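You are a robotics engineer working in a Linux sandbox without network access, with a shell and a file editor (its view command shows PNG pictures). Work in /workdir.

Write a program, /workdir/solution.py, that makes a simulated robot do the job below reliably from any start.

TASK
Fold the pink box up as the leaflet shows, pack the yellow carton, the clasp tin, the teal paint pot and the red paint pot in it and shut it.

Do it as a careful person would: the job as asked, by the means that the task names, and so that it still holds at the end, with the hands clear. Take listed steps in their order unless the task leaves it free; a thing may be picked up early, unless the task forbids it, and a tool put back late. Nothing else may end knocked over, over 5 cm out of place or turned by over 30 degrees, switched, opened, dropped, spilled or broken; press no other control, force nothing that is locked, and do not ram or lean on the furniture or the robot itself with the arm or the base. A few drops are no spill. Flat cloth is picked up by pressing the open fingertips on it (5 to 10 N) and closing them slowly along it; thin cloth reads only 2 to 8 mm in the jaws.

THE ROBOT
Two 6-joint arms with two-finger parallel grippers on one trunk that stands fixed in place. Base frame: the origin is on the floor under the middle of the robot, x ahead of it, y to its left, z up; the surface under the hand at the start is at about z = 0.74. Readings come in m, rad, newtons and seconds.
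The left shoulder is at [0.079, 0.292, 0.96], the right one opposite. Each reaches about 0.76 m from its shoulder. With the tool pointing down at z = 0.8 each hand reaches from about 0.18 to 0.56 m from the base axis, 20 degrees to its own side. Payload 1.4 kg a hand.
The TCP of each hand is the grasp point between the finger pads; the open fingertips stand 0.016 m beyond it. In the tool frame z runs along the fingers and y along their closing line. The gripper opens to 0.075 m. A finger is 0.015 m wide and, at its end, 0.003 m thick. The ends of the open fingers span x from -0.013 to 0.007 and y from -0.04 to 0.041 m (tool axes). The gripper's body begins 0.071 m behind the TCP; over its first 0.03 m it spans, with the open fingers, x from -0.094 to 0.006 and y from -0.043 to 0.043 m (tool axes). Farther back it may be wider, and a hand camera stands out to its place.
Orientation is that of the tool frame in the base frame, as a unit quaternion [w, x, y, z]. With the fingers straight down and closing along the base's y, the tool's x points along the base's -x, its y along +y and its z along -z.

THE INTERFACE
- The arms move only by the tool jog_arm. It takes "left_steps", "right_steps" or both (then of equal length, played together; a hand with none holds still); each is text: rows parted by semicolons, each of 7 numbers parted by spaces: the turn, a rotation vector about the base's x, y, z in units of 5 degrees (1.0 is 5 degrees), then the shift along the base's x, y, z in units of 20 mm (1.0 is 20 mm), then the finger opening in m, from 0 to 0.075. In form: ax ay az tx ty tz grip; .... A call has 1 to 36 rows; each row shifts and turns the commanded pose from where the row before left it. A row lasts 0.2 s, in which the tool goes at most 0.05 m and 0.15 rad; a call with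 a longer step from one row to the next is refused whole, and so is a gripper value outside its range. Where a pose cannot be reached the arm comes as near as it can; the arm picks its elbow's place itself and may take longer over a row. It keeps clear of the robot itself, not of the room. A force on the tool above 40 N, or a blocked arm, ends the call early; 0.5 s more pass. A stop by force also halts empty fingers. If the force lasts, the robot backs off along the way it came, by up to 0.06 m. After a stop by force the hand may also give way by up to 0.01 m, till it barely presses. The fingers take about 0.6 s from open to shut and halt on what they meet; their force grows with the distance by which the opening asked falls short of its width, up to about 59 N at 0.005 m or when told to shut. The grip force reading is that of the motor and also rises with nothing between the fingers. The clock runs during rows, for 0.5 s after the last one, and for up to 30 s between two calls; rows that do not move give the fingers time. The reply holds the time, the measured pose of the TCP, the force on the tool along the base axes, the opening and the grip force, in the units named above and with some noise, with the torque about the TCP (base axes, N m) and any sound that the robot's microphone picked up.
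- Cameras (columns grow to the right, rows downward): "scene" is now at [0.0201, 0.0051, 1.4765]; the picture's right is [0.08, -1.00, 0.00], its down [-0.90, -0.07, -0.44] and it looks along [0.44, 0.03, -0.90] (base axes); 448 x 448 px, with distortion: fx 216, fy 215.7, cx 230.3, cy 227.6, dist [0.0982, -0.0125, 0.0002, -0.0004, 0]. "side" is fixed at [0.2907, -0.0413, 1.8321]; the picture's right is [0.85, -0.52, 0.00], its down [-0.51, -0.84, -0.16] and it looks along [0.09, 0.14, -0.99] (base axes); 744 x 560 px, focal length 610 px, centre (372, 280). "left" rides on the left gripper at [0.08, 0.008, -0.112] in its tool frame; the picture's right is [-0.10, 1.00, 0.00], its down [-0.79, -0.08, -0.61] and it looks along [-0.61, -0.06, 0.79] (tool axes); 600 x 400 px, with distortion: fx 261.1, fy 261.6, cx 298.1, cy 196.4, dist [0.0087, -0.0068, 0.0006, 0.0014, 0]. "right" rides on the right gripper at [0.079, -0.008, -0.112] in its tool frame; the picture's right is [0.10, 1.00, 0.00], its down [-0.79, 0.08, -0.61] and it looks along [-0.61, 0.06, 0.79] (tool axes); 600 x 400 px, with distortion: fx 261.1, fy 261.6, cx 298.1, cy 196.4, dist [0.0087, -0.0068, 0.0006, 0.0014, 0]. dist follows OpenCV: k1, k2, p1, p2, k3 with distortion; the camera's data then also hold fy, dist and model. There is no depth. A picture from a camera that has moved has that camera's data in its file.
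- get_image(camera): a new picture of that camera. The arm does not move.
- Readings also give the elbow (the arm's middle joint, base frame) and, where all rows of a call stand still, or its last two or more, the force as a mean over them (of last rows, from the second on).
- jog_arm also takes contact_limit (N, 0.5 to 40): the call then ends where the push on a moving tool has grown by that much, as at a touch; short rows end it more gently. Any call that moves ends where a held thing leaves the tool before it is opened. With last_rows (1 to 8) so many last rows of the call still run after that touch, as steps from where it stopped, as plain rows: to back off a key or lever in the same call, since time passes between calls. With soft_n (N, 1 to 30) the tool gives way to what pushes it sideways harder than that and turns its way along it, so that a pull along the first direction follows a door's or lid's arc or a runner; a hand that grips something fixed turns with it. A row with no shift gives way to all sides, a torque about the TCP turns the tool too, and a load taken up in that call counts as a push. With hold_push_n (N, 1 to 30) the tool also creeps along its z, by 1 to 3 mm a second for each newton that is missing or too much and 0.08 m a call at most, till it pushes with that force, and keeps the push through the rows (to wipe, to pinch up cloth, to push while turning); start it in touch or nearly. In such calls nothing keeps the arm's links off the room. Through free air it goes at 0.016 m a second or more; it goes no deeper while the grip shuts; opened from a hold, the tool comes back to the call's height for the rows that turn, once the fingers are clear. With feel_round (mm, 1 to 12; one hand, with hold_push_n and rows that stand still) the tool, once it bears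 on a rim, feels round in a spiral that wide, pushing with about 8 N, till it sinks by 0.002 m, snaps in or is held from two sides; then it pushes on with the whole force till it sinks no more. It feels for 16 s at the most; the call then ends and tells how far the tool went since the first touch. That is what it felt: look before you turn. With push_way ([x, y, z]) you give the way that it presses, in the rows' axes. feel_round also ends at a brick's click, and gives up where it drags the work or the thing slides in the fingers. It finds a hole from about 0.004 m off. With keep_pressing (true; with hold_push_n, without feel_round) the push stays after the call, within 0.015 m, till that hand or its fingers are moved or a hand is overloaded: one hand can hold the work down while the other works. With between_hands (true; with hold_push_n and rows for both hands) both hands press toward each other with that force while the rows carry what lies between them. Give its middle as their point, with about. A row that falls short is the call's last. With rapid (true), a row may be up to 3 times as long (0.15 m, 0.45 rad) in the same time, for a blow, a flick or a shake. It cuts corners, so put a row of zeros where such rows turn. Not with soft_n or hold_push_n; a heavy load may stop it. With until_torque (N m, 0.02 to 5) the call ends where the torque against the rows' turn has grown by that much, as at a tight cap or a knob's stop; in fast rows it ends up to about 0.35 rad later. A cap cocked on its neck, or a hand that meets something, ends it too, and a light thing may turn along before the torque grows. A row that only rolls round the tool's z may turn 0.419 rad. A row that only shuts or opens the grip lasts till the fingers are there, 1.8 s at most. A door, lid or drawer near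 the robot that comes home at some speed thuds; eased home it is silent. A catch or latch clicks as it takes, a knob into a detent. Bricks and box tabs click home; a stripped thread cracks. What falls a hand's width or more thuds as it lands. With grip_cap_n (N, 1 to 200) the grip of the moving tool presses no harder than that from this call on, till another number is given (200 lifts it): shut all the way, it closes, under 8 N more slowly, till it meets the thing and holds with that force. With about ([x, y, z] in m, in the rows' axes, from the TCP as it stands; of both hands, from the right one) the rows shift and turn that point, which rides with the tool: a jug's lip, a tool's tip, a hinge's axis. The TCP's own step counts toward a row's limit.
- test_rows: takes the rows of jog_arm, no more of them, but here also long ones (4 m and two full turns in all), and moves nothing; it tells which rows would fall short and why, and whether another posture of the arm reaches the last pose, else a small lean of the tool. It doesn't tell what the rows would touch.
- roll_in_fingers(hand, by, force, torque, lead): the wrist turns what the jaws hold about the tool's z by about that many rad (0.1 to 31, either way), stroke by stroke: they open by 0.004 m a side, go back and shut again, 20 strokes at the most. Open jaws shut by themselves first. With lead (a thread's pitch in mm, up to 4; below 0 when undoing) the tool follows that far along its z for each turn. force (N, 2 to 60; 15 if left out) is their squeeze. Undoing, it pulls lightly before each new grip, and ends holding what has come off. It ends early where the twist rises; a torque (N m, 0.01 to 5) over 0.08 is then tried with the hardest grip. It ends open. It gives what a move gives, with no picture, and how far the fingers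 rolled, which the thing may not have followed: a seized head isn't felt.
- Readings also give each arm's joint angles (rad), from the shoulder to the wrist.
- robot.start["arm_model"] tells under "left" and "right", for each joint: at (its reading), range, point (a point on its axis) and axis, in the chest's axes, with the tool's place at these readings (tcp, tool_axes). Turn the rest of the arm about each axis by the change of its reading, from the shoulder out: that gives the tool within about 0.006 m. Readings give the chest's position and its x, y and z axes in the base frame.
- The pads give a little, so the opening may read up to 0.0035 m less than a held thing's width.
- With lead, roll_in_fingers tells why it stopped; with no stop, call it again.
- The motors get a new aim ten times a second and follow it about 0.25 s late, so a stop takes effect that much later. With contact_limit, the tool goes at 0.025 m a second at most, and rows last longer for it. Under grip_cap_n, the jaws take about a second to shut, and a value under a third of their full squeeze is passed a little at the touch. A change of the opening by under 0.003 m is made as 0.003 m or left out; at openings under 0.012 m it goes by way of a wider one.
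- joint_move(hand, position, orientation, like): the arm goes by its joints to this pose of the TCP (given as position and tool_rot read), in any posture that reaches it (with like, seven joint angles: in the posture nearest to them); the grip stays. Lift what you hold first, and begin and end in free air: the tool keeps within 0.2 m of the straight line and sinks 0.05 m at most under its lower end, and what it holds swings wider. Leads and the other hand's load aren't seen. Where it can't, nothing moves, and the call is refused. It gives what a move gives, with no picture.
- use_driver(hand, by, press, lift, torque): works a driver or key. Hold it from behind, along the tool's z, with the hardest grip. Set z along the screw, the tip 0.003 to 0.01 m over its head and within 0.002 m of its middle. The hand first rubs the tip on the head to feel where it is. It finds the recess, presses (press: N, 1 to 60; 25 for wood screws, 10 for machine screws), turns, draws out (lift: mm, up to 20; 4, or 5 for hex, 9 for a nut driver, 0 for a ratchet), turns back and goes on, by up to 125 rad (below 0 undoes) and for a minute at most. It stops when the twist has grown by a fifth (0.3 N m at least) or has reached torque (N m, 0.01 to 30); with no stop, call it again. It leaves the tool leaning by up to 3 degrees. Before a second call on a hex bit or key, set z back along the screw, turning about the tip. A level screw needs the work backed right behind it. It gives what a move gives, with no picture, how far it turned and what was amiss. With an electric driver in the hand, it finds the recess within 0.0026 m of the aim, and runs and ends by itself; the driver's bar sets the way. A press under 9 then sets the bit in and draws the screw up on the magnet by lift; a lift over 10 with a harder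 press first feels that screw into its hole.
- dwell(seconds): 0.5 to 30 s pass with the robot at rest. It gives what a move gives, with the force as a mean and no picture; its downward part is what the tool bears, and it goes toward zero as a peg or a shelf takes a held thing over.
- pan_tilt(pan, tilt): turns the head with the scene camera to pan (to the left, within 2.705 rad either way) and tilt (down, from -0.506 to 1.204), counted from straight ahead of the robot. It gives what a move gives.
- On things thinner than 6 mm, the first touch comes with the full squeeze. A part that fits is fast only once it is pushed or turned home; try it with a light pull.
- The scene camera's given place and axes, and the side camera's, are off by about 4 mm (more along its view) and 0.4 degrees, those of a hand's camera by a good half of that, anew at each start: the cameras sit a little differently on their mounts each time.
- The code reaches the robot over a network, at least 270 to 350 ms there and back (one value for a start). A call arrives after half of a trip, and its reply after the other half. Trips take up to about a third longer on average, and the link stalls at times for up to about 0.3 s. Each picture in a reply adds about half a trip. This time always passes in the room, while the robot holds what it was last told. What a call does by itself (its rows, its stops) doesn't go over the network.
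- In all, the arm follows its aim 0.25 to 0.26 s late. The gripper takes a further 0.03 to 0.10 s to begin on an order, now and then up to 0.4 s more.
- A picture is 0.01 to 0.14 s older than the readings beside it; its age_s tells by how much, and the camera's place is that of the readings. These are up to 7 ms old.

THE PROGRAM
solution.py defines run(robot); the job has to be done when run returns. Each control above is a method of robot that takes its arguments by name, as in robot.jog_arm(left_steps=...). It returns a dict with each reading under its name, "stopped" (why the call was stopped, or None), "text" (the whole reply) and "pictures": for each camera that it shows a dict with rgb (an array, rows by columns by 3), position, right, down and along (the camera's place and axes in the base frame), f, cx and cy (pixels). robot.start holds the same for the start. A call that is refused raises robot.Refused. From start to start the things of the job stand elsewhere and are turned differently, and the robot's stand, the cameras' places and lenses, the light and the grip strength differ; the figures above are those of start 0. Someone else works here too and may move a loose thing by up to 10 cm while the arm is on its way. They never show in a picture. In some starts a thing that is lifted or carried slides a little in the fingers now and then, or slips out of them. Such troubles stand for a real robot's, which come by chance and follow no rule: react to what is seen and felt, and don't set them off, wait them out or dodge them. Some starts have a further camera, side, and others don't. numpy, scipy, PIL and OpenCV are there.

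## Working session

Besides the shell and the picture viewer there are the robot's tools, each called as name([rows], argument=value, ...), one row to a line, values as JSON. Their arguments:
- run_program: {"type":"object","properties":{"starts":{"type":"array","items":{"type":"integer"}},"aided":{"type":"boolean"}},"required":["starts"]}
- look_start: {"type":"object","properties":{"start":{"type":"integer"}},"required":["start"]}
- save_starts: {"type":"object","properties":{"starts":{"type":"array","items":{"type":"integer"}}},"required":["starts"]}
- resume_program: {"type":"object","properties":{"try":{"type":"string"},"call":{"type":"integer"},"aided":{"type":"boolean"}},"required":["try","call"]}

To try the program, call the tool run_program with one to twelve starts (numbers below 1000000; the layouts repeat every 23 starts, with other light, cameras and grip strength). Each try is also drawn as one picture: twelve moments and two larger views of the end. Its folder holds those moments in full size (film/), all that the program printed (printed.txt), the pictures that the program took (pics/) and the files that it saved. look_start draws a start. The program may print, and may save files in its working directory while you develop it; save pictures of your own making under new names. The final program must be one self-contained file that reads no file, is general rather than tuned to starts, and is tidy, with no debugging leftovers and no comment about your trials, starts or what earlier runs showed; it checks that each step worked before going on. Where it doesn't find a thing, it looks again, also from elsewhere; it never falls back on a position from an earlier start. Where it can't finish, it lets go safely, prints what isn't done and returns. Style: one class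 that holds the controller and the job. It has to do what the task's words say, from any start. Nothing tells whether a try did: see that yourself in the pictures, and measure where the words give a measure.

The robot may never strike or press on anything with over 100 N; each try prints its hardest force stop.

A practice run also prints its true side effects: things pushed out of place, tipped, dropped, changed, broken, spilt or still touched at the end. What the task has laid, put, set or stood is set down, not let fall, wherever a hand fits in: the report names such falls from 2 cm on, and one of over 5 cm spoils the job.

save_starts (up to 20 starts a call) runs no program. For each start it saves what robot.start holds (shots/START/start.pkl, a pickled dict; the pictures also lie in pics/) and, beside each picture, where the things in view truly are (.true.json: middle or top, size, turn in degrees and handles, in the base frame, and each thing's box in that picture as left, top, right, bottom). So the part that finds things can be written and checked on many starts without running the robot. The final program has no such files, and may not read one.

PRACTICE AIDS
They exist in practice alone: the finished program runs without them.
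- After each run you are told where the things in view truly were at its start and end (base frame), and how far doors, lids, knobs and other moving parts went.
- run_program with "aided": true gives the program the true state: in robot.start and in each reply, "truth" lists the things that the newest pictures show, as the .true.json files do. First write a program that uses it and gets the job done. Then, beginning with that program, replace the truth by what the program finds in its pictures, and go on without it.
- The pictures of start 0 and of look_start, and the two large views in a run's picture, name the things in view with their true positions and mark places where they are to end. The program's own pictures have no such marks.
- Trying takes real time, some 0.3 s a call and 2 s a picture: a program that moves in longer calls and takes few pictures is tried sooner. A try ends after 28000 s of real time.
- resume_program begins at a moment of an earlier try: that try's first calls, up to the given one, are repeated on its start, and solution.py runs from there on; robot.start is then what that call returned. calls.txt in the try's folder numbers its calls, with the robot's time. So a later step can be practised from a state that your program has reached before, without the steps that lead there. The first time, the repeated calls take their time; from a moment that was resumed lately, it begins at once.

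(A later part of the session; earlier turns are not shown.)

View /workdir/v/a.png

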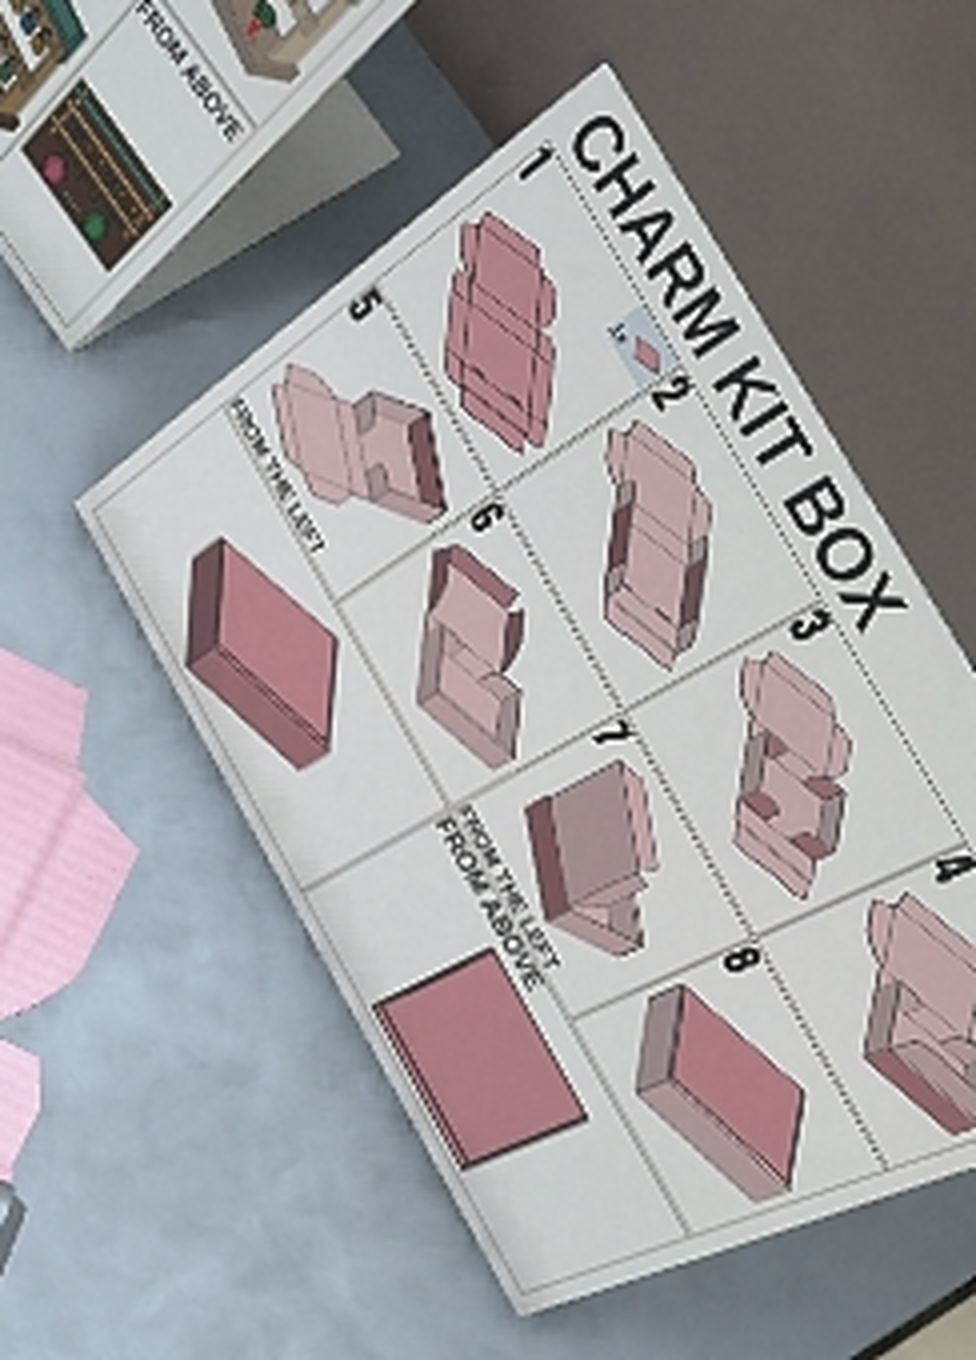

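View /workdir/v/b.png

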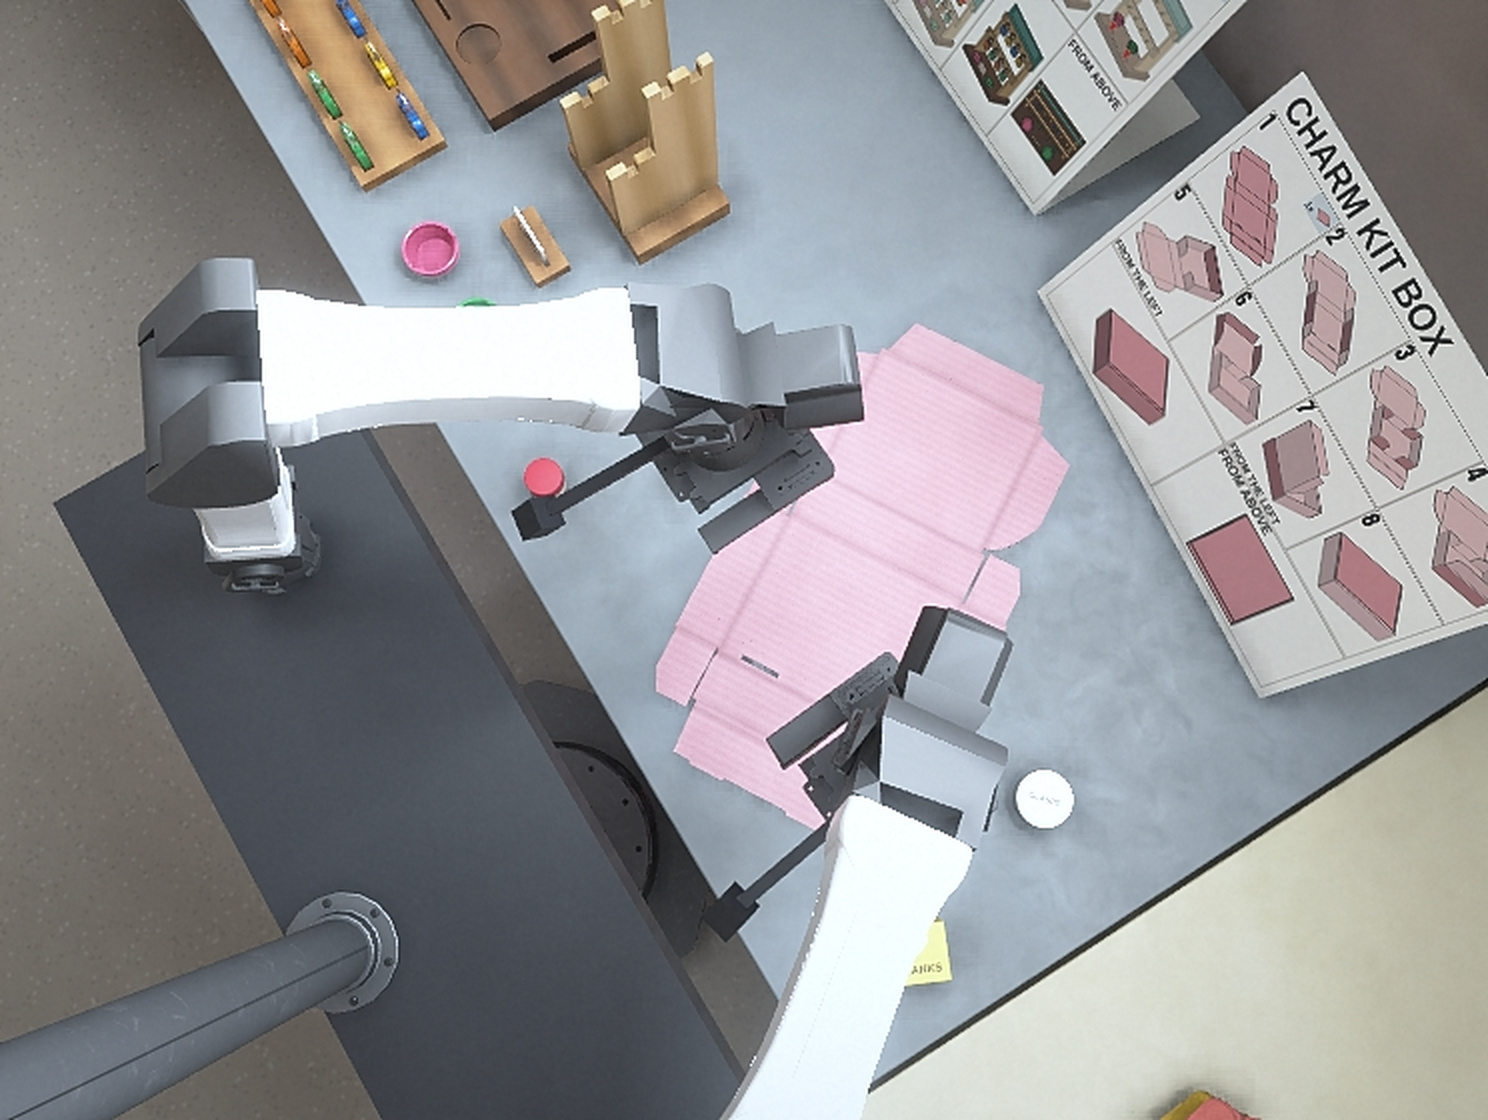

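View /workdir/v/c.png

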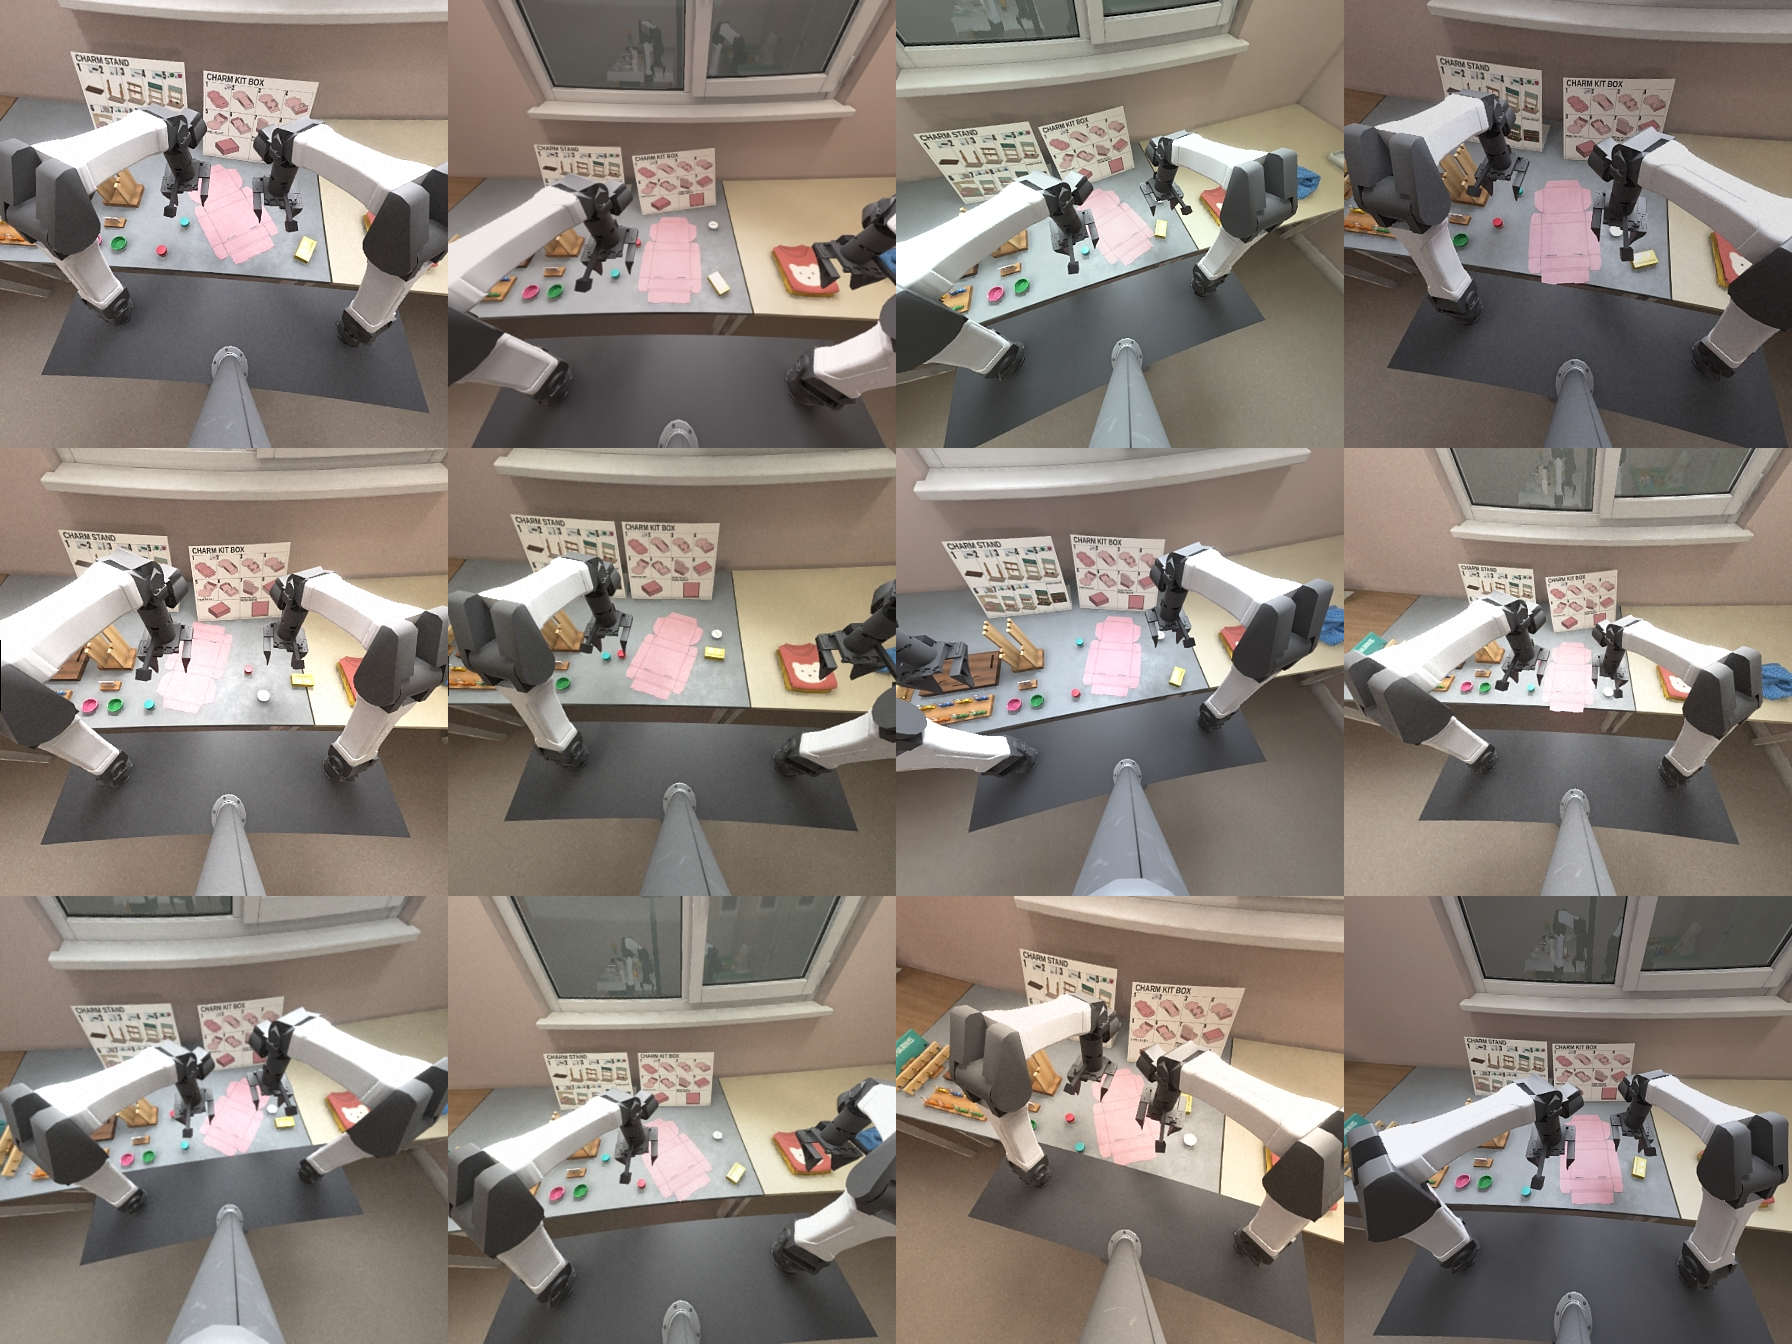

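```bash
cd /workdir; cat > tab.py <<'E'
import json,glob,pickle,numpy as np
for i in range(23):
    T={}
    for f in glob.glob(f'shots/{i}/pics/*.true.json'):
        for t in json.load(open(f))['things']: T[t['name']]=t
    s=pickle.load(open(f'shots/{i}/start.pkl','rb'))
    b=T['pink box']
    print(i,b['centre'],b['size'],b['yaw'],T['pink box inside']['size'],'| chest',s.get('chest position'),'L',s['left_position'],'R',s['right_position'], 'scene',s['pictures']['scene']['position'],s['pictures']['scene']['f'], 'side' in s['pictures'] and s['pictures']['side']['position'])
    for n in ['yellow carton','clasp tin','teal paint pot','red paint pot']:
        if n in T: print('     ',n,T[n]['centre'],T[n]['size'],T[n]['yaw'],end='')
    print()
    if i==0: names=set()
    names|=set(T)
print(names)
E
python3 tab.py
```

```text
0 [0.428, 0.017, 0.741] [0.173, 0.143, 0.003] -59.0 [0.146, 0.106] | chest [-0.0002, 0.0001, 0.9601] L [0.3601, 0.1611, 0.9531] R [0.3222, -0.0932, 0.952] scene [0.0201 0.0051 1.4765] 216.0 [ 0.2907 -0.0413  1.8321]
      yellow carton [0.317, -0.244, 0.753] [0.085, 0.048, 0.026] -25.0      clasp tin [0.495, -0.202, 0.751] [0.05, 0.05, 0.022] -50.0      teal paint pot [0.39, 0.206, 0.756] [0.034, 0.034, 0.032] -142.0      red paint pot [0.271, 0.267, 0.756] [0.034, 0.034, 0.032] 106.0
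1 [0.461, 0.035, 0.741] [0.173, 0.143, 0.003] -91.0 [0.146, 0.106] | chest [-0.0, -0.0001, 0.9601] L [0.2826, 0.1774, 1.0236] R [0.2696, -0.4463, 0.9752] scene [ 3.1900e-02 -1.0000e-04  1.5013e+00] 191.4 [ 0.3311 -0.3284  1.7379]
      yellow carton [0.366, -0.161, 0.753] [0.085, 0.048, 0.026] -152.0      clasp tin [0.68, -0.177, 0.751] [0.05, 0.05, 0.022] 92.0      teal paint pot [0.405, 0.264, 0.756] [0.034, 0.034, 0.032] -136.0      red paint pot [0.564, 0.198, 0.756] [0.034, 0.034, 0.032] 179.0
2 [0.422, -0.108, 0.741] [0.173, 0.143, 0.003] -71.0 [0.146, 0.106] | chest [-0.0, -0.0, 0.9599] L [0.2657, 0.0593, 0.9787] R [0.3385, -0.2653, 0.9522] scene [ 0.018  -0.0203  1.4884] 173.8 [ 0.4087 -0.2428  1.7131]
      yellow carton [0.358, -0.302, 0.753] [0.085, 0.048, 0.026] 151.0      clasp tin [0.526, -0.367, 0.751] [0.05, 0.05, 0.022] -172.0      teal paint pot [0.354, 0.064, 0.756] [0.034, 0.034, 0.032] 128.0      red paint pot [0.516, 0.096, 0.756] [0.034, 0.034, 0.032] -149.0
3 [0.363, 0.109, 0.741] [0.173, 0.143, 0.003] -77.0 [0.146, 0.106] | chest [0.0, 0.0001, 0.96] L [0.3831, 0.2925, 0.952] R [0.2702, -0.0468, 0.9905] scene [0.0184 0.011  1.4866] 217.0 [ 0.4354 -0.0077  1.8042]
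      yellow carton [0.327, -0.183, 0.753] [0.085, 0.048, 0.026] -67.0      clasp tin [0.424, -0.08, 0.751] [0.05, 0.05, 0.022] -44.0      teal paint pot [0.538, 0.335, 0.756] [0.034, 0.034, 0.032] -155.0      red paint pot [0.379, 0.368, 0.756] [0.034, 0.034, 0.032] 161.0
4 [0.548, 0.127, 0.741] [0.173, 0.143, 0.003] 77.0 [0.146, 0.106] | chest [0.0, -0.0002, 0.9601] L [0.2976, 0.154, 1.0186] R [0.3583, -0.1668, 0.953] scene [ 1.970e-02 -4.000e-04  1.487e+00] 194.1 [ 0.2913 -0.0215  1.7728]
      yellow carton [0.392, -0.309, 0.753] [0.085, 0.048, 0.026] 87.0      clasp tin [0.321, -0.142, 0.751] [0.05, 0.05, 0.022] -121.0      teal paint pot [0.286, 0.299, 0.756] [0.034, 0.034, 0.032] 28.0      red paint pot [0.439, -0.088, 0.756] [0.034, 0.034, 0.032] 172.0
5 [0.464, 0.082, 0.741] [0.173, 0.143, 0.003] -109.0 [0.146, 0.106] | chest [-0.0001, -0.0001, 0.96] L [0.3773, 0.2289, 0.952] R [0.2821, -0.429, 0.9848] scene [1.7400e-02 1.1000e-03 1.4848e+00] 192.7 [ 0.3359 -0.2323  1.7945]
      yellow carton [0.5, -0.147, 0.753] [0.085, 0.048, 0.026] -98.0      clasp tin [0.609, -0.164, 0.751] [0.05, 0.05, 0.022] -147.0      teal paint pot [0.469, 0.329, 0.756] [0.034, 0.034, 0.032] 139.0      red paint pot [0.483, 0.265, 0.756] [0.034, 0.034, 0.032] 140.0
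6 [0.42, -0.022, 0.741] [0.173, 0.143, 0.003] -106.0 [0.146, 0.106] | chest [-0.0001, -0.0001, 0.9599] L [0.2802, 0.4336, 1.0037] R [0.3322, -0.2137, 0.9814] scene [ 0.0127 -0.0113  1.4817] 171.1 [0.3109 0.3038 1.7926]
      yellow carton [0.284, -0.298, 0.753] [0.085, 0.048, 0.026] -34.0      clasp tin [0.523, -0.281, 0.751] [0.05, 0.05, 0.022] -56.0      teal paint pot [0.553, 0.125, 0.756] [0.034, 0.034, 0.032] 108.0      red paint pot [0.29, 0.164, 0.756] [0.034, 0.034, 0.032] -164.0
7 [0.454, 0.056, 0.741] [0.173, 0.143, 0.003] -90.0 [0.146, 0.106] | chest [0.0001, 0.0001, 0.9599] L [0.2857, 0.1749, 1.0228] R [0.3186, -0.1049, 0.9521] scene [0.0236 0.0038 1.491 ] 159.8 [ 0.3294 -0.25    2.1217]
      yellow carton [0.575, -0.137, 0.753] [0.085, 0.048, 0.026] 44.0      clasp tin [0.394, -0.148, 0.751] [0.05, 0.05, 0.022] 115.0      teal paint pot [0.393, 0.245, 0.756] [0.034, 0.034, 0.032] 75.0      red paint pot [0.547, 0.218, 0.756] [0.034, 0.034, 0.032] -141.0
8 [0.367, -0.072, 0.741] [0.173, 0.143, 0.003] -124.0 [0.146, 0.106] | chest [-0.0, 0.0, 0.9601] L [0.2649, 0.0658, 0.9755] R [0.2807, -0.1809, 1.0091] scene [ 0.0147 -0.0087  1.483 ] 158.7 [ 0.0395 -0.0613  1.7356]
      yellow carton [0.317, -0.326, 0.753] [0.085, 0.048, 0.026] 88.0      clasp tin [0.401, -0.284, 0.751] [0.05, 0.05, 0.022] -143.0      teal paint pot [0.264, 0.167, 0.756] [0.034, 0.034, 0.032] 110.0      red paint pot [0.439, 0.219, 0.756] [0.034, 0.034, 0.032] -175.0
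9 [0.443, -0.021, 0.741] [0.173, 0.143, 0.003] -63.0 [0.146, 0.106] | chest [0.0, -0.0001, 0.9599] L [0.316, 0.1094, 0.9809] R [0.2518, -0.4737, 0.985] scene [ 0.032  -0.0065  1.5019] 175.4 [ 0.2699 -0.3475  1.7462]
      yellow carton [0.352, -0.284, 0.753] [0.085, 0.048, 0.026] 135.0      clasp tin [0.562, -0.253, 0.751] [0.05, 0.05, 0.022] 146.0      teal paint pot [0.478, 0.301, 0.756] [0.034, 0.034, 0.032] -1.0      red paint pot [0.339, 0.13, 0.756] [0.034, 0.034, 0.032] 87.0
10 [0.364, 0.107, 0.741] [0.173, 0.143, 0.003] -62.0 [0.146, 0.106] | chest [-0.0, 0.0, 0.9599] L [0.3303, 0.2202, 0.9517] R [0.2733, -0.0143, 0.9518] scene [0.0141 0.0172 1.484 ] 196.1 [7.2900e-02 2.0000e-04 1.7309e+00]
      yellow carton [0.516, -0.107, 0.753] [0.085, 0.048, 0.026] 5.0      clasp tin [0.355, -0.149, 0.751] [0.05, 0.05, 0.022] 8.0      teal paint pot [0.207, 0.249, 0.756] [0.034, 0.034, 0.032] 67.0      red paint pot [0.314, 0.336, 0.756] [0.034, 0.034, 0.032] -92.0
11 [0.401, -0.045, 0.741] [0.173, 0.143, 0.003] -85.0 [0.146, 0.106] | chest [-0.0001, 0.0, 0.9597] L [0.2578, 0.0863, 1.0127] R [0.3623, -0.1578, 0.9519] scene [0.0296 0.0051 1.4985] 182.2 [ 0.2128 -0.1618  2.0971]
      yellow carton [0.39, -0.256, 0.753] [0.085, 0.048, 0.026] 164.0      clasp tin [0.626, -0.236, 0.751] [0.05, 0.05, 0.022] -83.0      teal paint pot [0.258, 0.203, 0.756] [0.034, 0.034, 0.032] -8.0      red paint pot [0.453, 0.166, 0.756] [0.034, 0.034, 0.032] 67.0
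12 [0.491, -0.089, 0.741] [0.173, 0.143, 0.003] -29.0 [0.146, 0.106] | chest [0.0001, 0.0, 0.9598] L [0.2594, 0.0843, 1.0205] R [0.3098, -0.1249, 1.0044] scene [1.8000e-02 1.3000e-03 1.4853e+00] 185.0 [0.3364 0.1885 1.7837]
      yellow carton [0.289, -0.225, 0.753] [0.085, 0.048, 0.026] 3.0      clasp tin [0.264, -0.104, 0.751] [0.05, 0.05, 0.022] -89.0      teal paint pot [0.383, 0.337, 0.756] [0.034, 0.034, 0.032] -53.0      red paint pot [0.405, 0.197, 0.756] [0.034, 0.034, 0.032] -18.0
13 [0.47, 0.037, 0.741] [0.173, 0.143, 0.003] -124.0 [0.146, 0.106] | chest [-0.0001, 0.0, 0.9599] L [0.2552, 0.4712, 1.0217] R [0.3027, -0.1412, 1.0063] scene [0.0297 0.0017 1.4982] 173.1 [0.1651 0.2039 1.7962]
      yellow carton [0.498, -0.249, 0.753] [0.085, 0.048, 0.026] -66.0      clasp tin [0.342, -0.253, 0.751] [0.05, 0.05, 0.022] -171.0      teal paint pot [0.502, 0.291, 0.756] [0.034, 0.034, 0.032] 9.0      red paint pot [0.559, 0.239, 0.756] [0.034, 0.034, 0.032] 113.0
14 [0.336, -0.003, 0.741] [0.173, 0.143, 0.003] -89.0 [0.146, 0.106] | chest [-0.0, 0.0001, 0.9602] L [0.3131, 0.1181, 0.9532] R [0.3049, -0.1356, 0.9956] scene [1.5600e-02 1.3000e-03 1.4832e+00] 214.4 [0.0468 0.0126 1.7269]
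      yellow carton [0.476, -0.227, 0.753] [0.085, 0.048, 0.026] 140.0      clasp tin [0.259, -0.213, 0.751] [0.05, 0.05, 0.022] -5.0      teal paint pot [0.408, 0.18, 0.756] [0.034, 0.034, 0.032] -179.0      red paint pot [0.369, 0.237, 0.756] [0.034, 0.034, 0.032] -120.0
15 [0.356, 0.11, 0.741] [0.173, 0.143, 0.003] -94.0 [0.146, 0.106] | chest [0.0, 0.0, 0.9599] L [0.2973, 0.2608, 0.9984] R [0.3021, -0.3916, 0.9495] scene [0.0146 0.0151 1.484 ] 153.2 [0.3102 0.1655 1.8669]
      yellow carton [0.363, -0.108, 0.753] [0.085, 0.048, 0.026] -73.0      clasp tin [0.483, -0.098, 0.751] [0.05, 0.05, 0.022] 139.0      teal paint pot [0.345, 0.351, 0.756] [0.034, 0.034, 0.032] -112.0      red paint pot [0.409, 0.407, 0.756] [0.034, 0.034, 0.032] -28.0
16 [0.513, 0.008, 0.741] [0.173, 0.143, 0.003] 89.0 [0.146, 0.106] | chest [0.0001, 0.0001, 0.96] L [0.3512, 0.1829, 0.9528] R [0.3071, -0.1302, 0.9777] scene [ 1.7200e-02 -3.0000e-04  1.4846e+00] 152.7 [0.2607 0.1717 1.75  ]
      yellow carton [0.27, -0.183, 0.753] [0.085, 0.048, 0.026] -33.0      clasp tin [0.379, -0.196, 0.751] [0.05, 0.05, 0.022] -104.0      teal paint pot [0.504, 0.249, 0.756] [0.034, 0.034, 0.032] -113.0      red paint pot [0.344, 0.213, 0.756] [0.034, 0.034, 0.032] 101.0
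17 [0.431, -0.088, 0.741] [0.173, 0.143, 0.003] -88.0 [0.146, 0.106] | chest [0.0001, 0.0, 0.9601] L [0.2824, 0.4303, 0.9774] R [0.3219, -0.2289, 0.9735] scene [ 0.0221 -0.0041  1.4894] 154.4 [0.3663 0.1884 1.833 ]
      yellow carton [0.358, -0.269, 0.753] [0.085, 0.048, 0.026] 17.0      clasp tin [0.63, -0.296, 0.751] [0.05, 0.05, 0.022] -49.0      teal paint pot [0.507, 0.136, 0.756] [0.034, 0.034, 0.032] -34.0      red paint pot [0.482, 0.205, 0.756] [0.034, 0.034, 0.032] 104.0
18 [0.414, -0.018, 0.741] [0.173, 0.143, 0.003] -88.0 [0.146, 0.106] | chest [-0.0001, -0.0001, 0.9599] L [0.3146, 0.1121, 0.9863] R [0.323, -0.5277, 0.9504] scene [ 0.0259 -0.0145  1.4952] 166.2 [ 0.2806 -0.2022  1.8051]
      yellow carton [0.413, -0.213, 0.753] [0.085, 0.048, 0.026] -147.0      clasp tin [0.691, -0.198, 0.751] [0.05, 0.05, 0.022] -95.0      teal paint pot [0.573, 0.161, 0.756] [0.034, 0.034, 0.032] 174.0      red paint pot [0.39, 0.242, 0.756] [0.034, 0.034, 0.032] -135.0
19 [0.346, 0.019, 0.741] [0.173, 0.143, 0.003] -67.0 [0.146, 0.106] | chest [0.0, 0.0002, 0.9599] L [0.294, 0.1577, 0.9885] R [0.3134, -0.1114, 0.9849] scene [ 0.0132 -0.0064  1.4815] 174.8 [ 0.1524 -0.1961  1.7395]
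      yellow carton [0.33, -0.341, 0.753] [0.085, 0.048, 0.026] 138.0      clasp tin [0.259, -0.2, 0.751] [0.05, 0.05, 0.022] -175.0      teal paint pot [0.304, 0.242, 0.756] [0.034, 0.034, 0.032] 37.0      red paint pot [0.416, 0.271, 0.756] [0.034, 0.034, 0.032] 64.0
20 [0.438, -0.089, 0.741] [0.173, 0.143, 0.003] -101.0 [0.146, 0.106] | chest [0.0002, -0.0001, 0.96] L [0.3218, 0.0884, 0.9522] R [0.28, -0.5745, 0.9527] scene [ 0.021  -0.0071  1.4886] 185.0 [ 0.3977 -0.1768  1.7848]
      yellow carton [0.438, -0.274, 0.753] [0.085, 0.048, 0.026] -158.0      clasp tin [0.557, -0.315, 0.751] [0.05, 0.05, 0.022] -36.0      teal paint pot [0.574, 0.114, 0.756] [0.034, 0.034, 0.032] 104.0      red paint pot [0.61, 0.053, 0.756] [0.034, 0.034, 0.032] 150.0
21 [0.36, -0.1, 0.741] [0.173, 0.143, 0.003] -54.0 [0.146, 0.106] | chest [-0.0001, 0.0002, 0.9602] L [0.2694, 0.0516, 0.9526] R [0.3366, -0.2062, 0.9528] scene [ 0.0193 -0.0113  1.4876] 162.6 [ 0.1799 -0.2788  2.1233]
      yellow carton [0.644, -0.253, 0.753] [0.085, 0.048, 0.026] 62.0      clasp tin [0.316, -0.311, 0.751] [0.05, 0.05, 0.022] 44.0      teal paint pot [0.26, 0.159, 0.756] [0.034, 0.034, 0.032] -152.0      red paint pot [0.509, 0.193, 0.756] [0.034, 0.034, 0.032] 75.0
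22 [0.387, -0.064, 0.741] [0.173, 0.143, 0.003] -96.0 [0.146, 0.106] | chest [0.0001, 0.0, 0.9599] L [0.26, 0.0856, 0.9891] R [0.3532, -0.1763, 0.9532] scene [ 0.0196 -0.0103  1.4876] 217.4 [ 0.0976 -0.3307  2.0094]
      yellow carton [0.344, -0.337, 0.753] [0.085, 0.048, 0.026] 98.0      clasp tin [0.594, -0.331, 0.751] [0.05, 0.05, 0.022] -149.0      teal paint pot [0.314, 0.225, 0.756] [0.034, 0.034, 0.032] -138.0      red paint pot [0.442, 0.177, 0.756] [0.034, 0.034, 0.032] 129.0
{'pink box inside', 'pink box right back ear', 'clasp tin', 'green cat key ring', 'teal paint pot', 'pink box wall top', 'pink box lid flap', 'red paint pot', 'pink box front wall', 'pink box', 'card holder', 'green clay dish', 'pink box right lid wing', 'price tag', 'pink box inner wall', 'pink clay dish', 'stepped side panel', 'yellow carton', 'pink box right side', 'pink box left back ear', 'pink box left lid wing', 'folded t-shirt', 'pink box right front ear', 'blue bear key ring', 'pink box back wall', 'pink box lid', 'pink box left side', 'pink box left front ear'}
```

```bash
cd /workdir; cat > lib.py <<'E'
import json,glob,pickle,numpy as np,cv2
from PIL import Image
def proj(c,P):
    P=np.asarray(P,float).reshape(-1,3)
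    d=P-np.array(c['position'])
    x=d@np.array(c['right']);y=d@np.array(c['down']);z=d@np.array(c['along'])
    x=x/z;y=y/z
    if c.get('dist') is not None:
        k1,k2,p1,p2,k3=c['dist'];r=x*x+y*y
        f=1+k1*r+k2*r*r+k3*r**3
        x,y=x*f+2*p1*x*y+p2*(r+2*x*x),y*f+p1*(r+2*y*y)+2*p2*x*y
    return np.stack([c['f']*x+c['cx'],c.get('fy',c['f'])*y+c['cy']],1)
def ortho(c,z=0.741,x0=0.1,x1=0.95,y0=-0.55,y1=0.55,res=0.002):
    xs=np.arange(x1,x0,-res);ys=np.arange(y1,y0,-res)
    X,Y=np.meshgrid(xs,ys,indexing='ij')
    uv=proj(c,np.stack([X,Y,np.full_like(X,z)],-1)).reshape(X.shape+(2,)).astype(np.float32)
    return cv2.remap(c['rgb'],uv[...,0],uv[...,1],cv2.INTER_CUBIC)
def load(i): return pickle.load(open(f'shots/{i}/start.pkl','rb'))
def truth(i):
    T={}
    for f in glob.glob(f'shots/{i}/pics/*.true.json'):
        for t in json.load(open(f))['things']: T[t['name']]=t
    return T
def cam(path):
    c=json.load(open(path[:-4]+'.json')); c['rgb']=np.array(Image.open(path).convert('RGB')); return c
E
python3 -c "
from lib import *
for k in range(2):
    ims=[]
    for i in range(12*k,12*k+12):
        if i>22: ims.append(ims[-1]*0); continue
        o=ortho(load(i)['pictures']['side'],res=0.0024).copy()
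        cv2.putText(o,str(i),(5,25),0,0.9,(255,255,0),2); ims.append(o)
    Image.fromarray(np.vstack([np.hstack(ims[r*4:r*4+4]) for r in range(3)])).save(f'v/o{k}.png')
for n,t in truth(4).items(): print(t)
"
```

```text
{'name': 'pink box', 'centre': [0.548, 0.127, 0.741], 'size': [0.173, 0.143, 0.003], 'yaw': 77.0, 'tilt': 0, 'foot_top_z': [0.74, 0.743], 'box': [253, 176, 351, 239]}
{'name': 'yellow carton', 'centre': [0.392, -0.309, 0.753], 'size': [0.085, 0.048, 0.026], 'yaw': 87.0, 'tilt': 0, 'foot_top_z': [0.74, 0.766], 'box': [-9, 148, 68, 183]}
{'name': 'pink box inside', 'top': [0.546, 0.127, 0.743], 'size': [0.146, 0.106], 'yaw': 77.0}
{'name': 'clasp tin', 'centre': [0.321, -0.142, 0.751], 'size': [0.05, 0.05, 0.022], 'yaw': -121.0, 'tilt': 0, 'foot_top_z': [0.74, 0.762], 'box': [78, 95, 122, 132]}
{'name': 'teal paint pot', 'centre': [0.286, 0.299, 0.756], 'size': [0.034, 0.034, 0.032], 'yaw': 28.0, 'tilt': 0, 'foot_top_z': [0.74, 0.772], 'box': [392, 33, 428, 67]}
{'name': 'red paint pot', 'centre': [0.439, -0.088, 0.756], 'size': [0.034, 0.034, 0.032], 'yaw': 172.0, 'tilt': 0, 'foot_top_z': [0.74, 0.772], 'box': [153, 166, 181, 191]}
{'name': 'pink box lid flap', 'centre': [0.287, 0.186, 0.741], 'handles': [[0.276, 0.188, 0.741]], 'moves': 'turns', 'axis': [0.22, 0.98, 0.0], 'pivot': [0.304, 0.182, 0.741], 'now': 0.0, 'shut_open': [90.0, 0.0], 'box': [262, 36, 373, 80]}
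{'name': 'pink box lid', 'centre': [0.369, 0.167, 0.741], 'moves': 'turns', 'axis': [0.22, 0.98, 0.0], 'pivot': [0.434, 0.153, 0.741], 'now': 0.0, 'shut_open': [90.0, 0.0], 'box': [257, 65, 377, 162]}
{'name': 'pink box left lid wing', 'centre': [0.345, 0.071, 0.741], 'handles': [[0.332, 0.062, 0.741]], 'moves': 'turns', 'axis': [-0.98, 0.22, 0.0], 'pivot': [0.351, 0.087, 0.741], 'now': 0.0, 'shut_open': [90.0, 0.0], 'box': [232, 71, 259, 150]}
{'name': 'pink box left back ear', 'centre': [0.433, 0.041, 0.741], 'handles': [[0.416, 0.054, 0.741]], 'moves': 'turns', 'axis': [0.22, 0.98, 0.0], 'pivot': [0.457, 0.035, 0.741], 'now': 0.0, 'shut_open': [90.0, 0.0], 'box': [229, 148, 253, 177]}
{'name': 'pink box right lid wing', 'centre': [0.388, 0.264, 0.741], 'handles': [[0.381, 0.278, 0.741]], 'moves': 'turns', 'axis': [0.98, -0.22, 0.0], 'pivot': [0.387, 0.247, 0.741], 'now': 0.0, 'shut_open': [90.0, 0.0], 'box': [354, 85, 397, 160]}
{'name': 'pink box back wall', 'centre': [0.456, 0.148, 0.741], 'moves': 'turns', 'axis': [0.22, 0.98, 0.0], 'pivot': [0.478, 0.143, 0.741], 'now': -0.0, 'shut_open': [90.0, 0.0], 'box': [254, 152, 356, 185]}
{'name': 'pink box left side', 'centre': [0.524, 0.02, 0.741], 'moves': 'turns', 'axis': [-0.98, 0.22, 0.0], 'pivot': [0.529, 0.043, 0.741], 'now': 0.0, 'shut_open': [90.0, 0.0], 'box': [239, 176, 254, 231]}
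{'name': 'pink box right back ear', 'centre': [0.48, 0.254, 0.741], 'handles': [[0.461, 0.254, 0.741]], 'moves': 'turns', 'axis': [0.22, 0.98, 0.0], 'pivot': [0.505, 0.249, 0.741], 'now': 0.0, 'shut_open': [90.0, 0.0], 'box': [351, 161, 368, 188]}
{'name': 'pink box left front ear', 'centre': [0.618, -0.001, 0.741], 'handles': [[0.642, 0.003, 0.741]], 'moves': 'turns', 'axis': [-0.22, -0.98, 0.0], 'pivot': [0.59, 0.005, 0.741], 'now': -0.0, 'shut_open': [90.0, 0.0], 'box': [242, 231, 252, 251]}
{'name': 'green clay dish', 'centre': [0.29, 0.426, 0.751], 'size': [0.052, 0.051, 0.022], 'yaw': -90.0, 'tilt': 0, 'foot_top_z': [0.74, 0.762], 'box': [489, 15, 541, 65]}
```

View /workdir/v/o0.png

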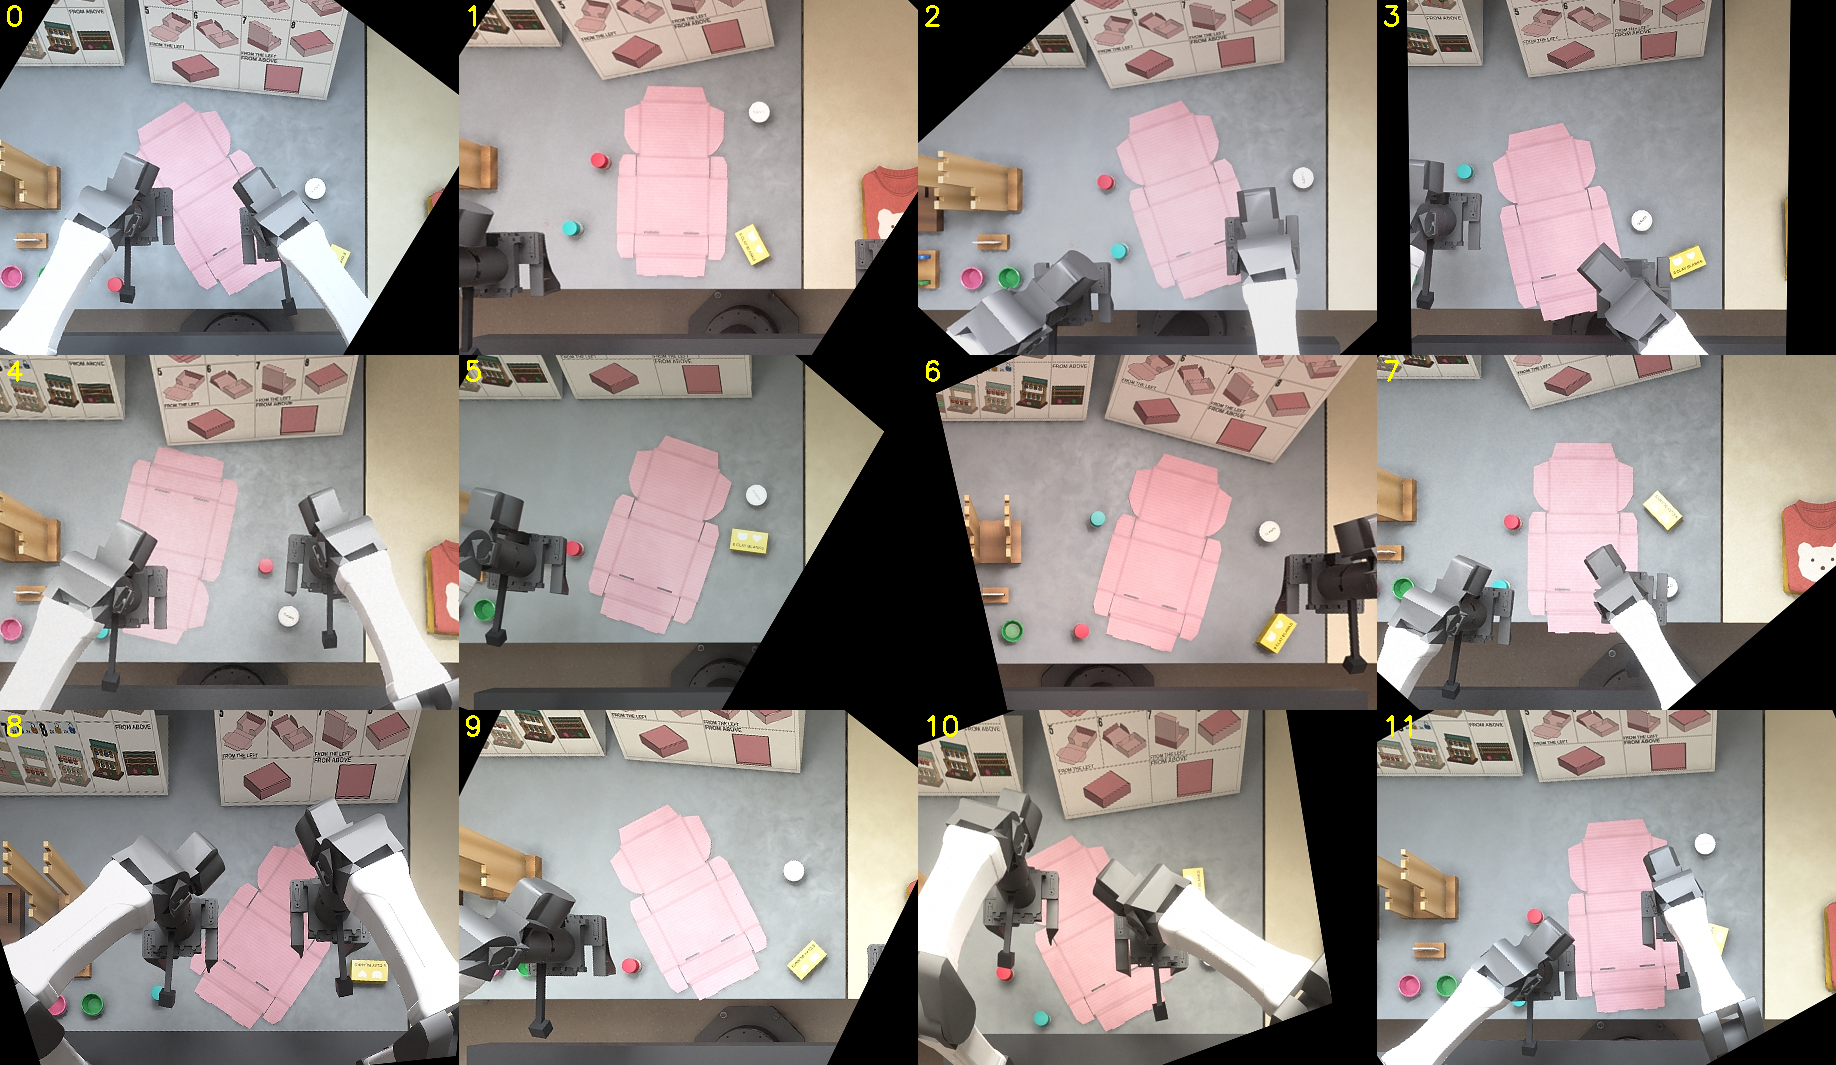

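View /workdir/v/o1.png

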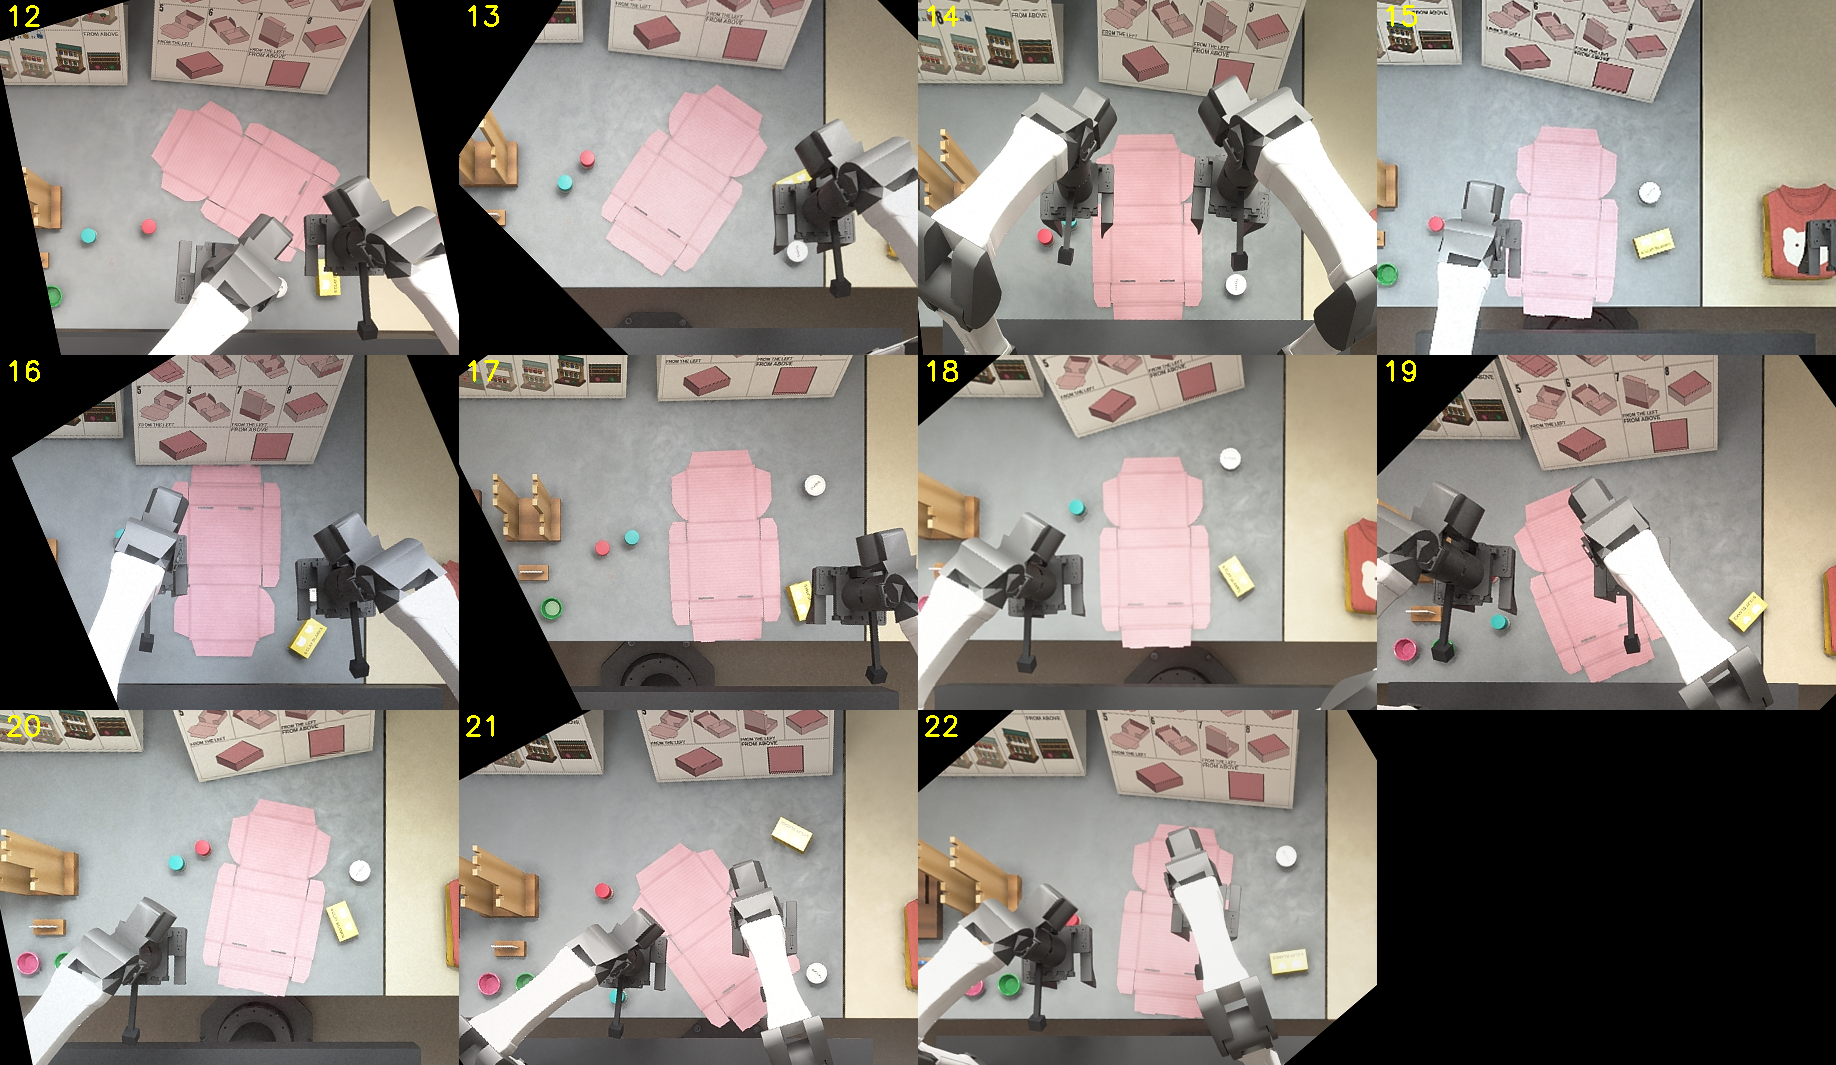

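```bash
cd /workdir; cat > solution.py <<'E'
import numpy as np, time, os, sys
from scipy.spatial.transform import Rotation as Rot
def Rq(q): return Rot.from_quat([q[1],q[2],q[3],q[0]])
def qR(R):
    x,y,z,w=R.as_quat(); return [w,x,y,z]
DOWN=Rot.from_matrix(np.diag([-1.,1,-1]))
def run(robot):
    print(os.getcwd(), os.listdir('.'), [a for a in dir(robot) if not a.startswith('_')])
    s=robot.start
    print(s.keys())
    cmd={h:(np.array(s[h+'_position']),Rq(s[h+'_tool_rot'])) for h in('left','right')}
    def go(h,p,R,g=0.075,v=0.04):
        p0,R0=cmd[h]; d=np.array(p)-p0; w=(R*R0.inv()).as_rotvec()
        n=int(max(1,np.ceil(np.linalg.norm(d)/v),np.ceil(np.linalg.norm(w)/0.14)))
        row=' '.join('%.4f'%x for x in [*(np.degrees(w)/5/n),*(d/0.02/n),g])
        t=time.time()
        r=robot.jog_arm(**{h+'_steps':';'.join([row]*n)})
        cmd[h]=(np.array(p),R)
        print('---go',h,p,'err',np.round(np.array(r[h+'_position'])-p,4),np.round(np.degrees((Rq(r[h+'_tool_rot'])*R.inv()).as_rotvec()),2),list(r['pictures']),time.time()-t, r['stopped'])
        return r
    r=go('right',[0.35,-0.25,0.95],DOWN)
    print(r['text']); print(r.keys())
    r=go('left',[0.35,0.3,0.95],DOWN)
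    t=time.time(); r=robot.get_image(camera='scene'); print(time.time()-t, r['text'])
    robot.get_image(camera='side')
    for t in r['truth']['things'] if isinstance(r['truth'],dict) else r['truth']: print(t)
    Ry=lambda a:Rot.from_euler('y',a,degrees=True)
    for y in (-0.12,0.0,0.1):
        r=go('right',[0.66,y,0.93],Ry(-30)*DOWN)
        robot.get_image(camera='right')
    r=go('right',[0.74,0.1,0.99],Ry(-30)*DOWN)
    robot.get_image(camera='right')
    r=go('right',[0.74,-0.05,0.99],Ry(-30)*DOWN)
    robot.get_image(camera='right')
    r=go('right',[0.45,0.0,0.88],DOWN)
    robot.get_image(camera='right')
    r=go('right',[0.35,0.0,0.85],DOWN)
    robot.get_image(camera='right')
    print(robot.test_rows(right_steps='0 0 0 20 0 0 0.075')['text'])
    print(robot.dwell(seconds=1)['text'])
E
```

```text
(no output)
```

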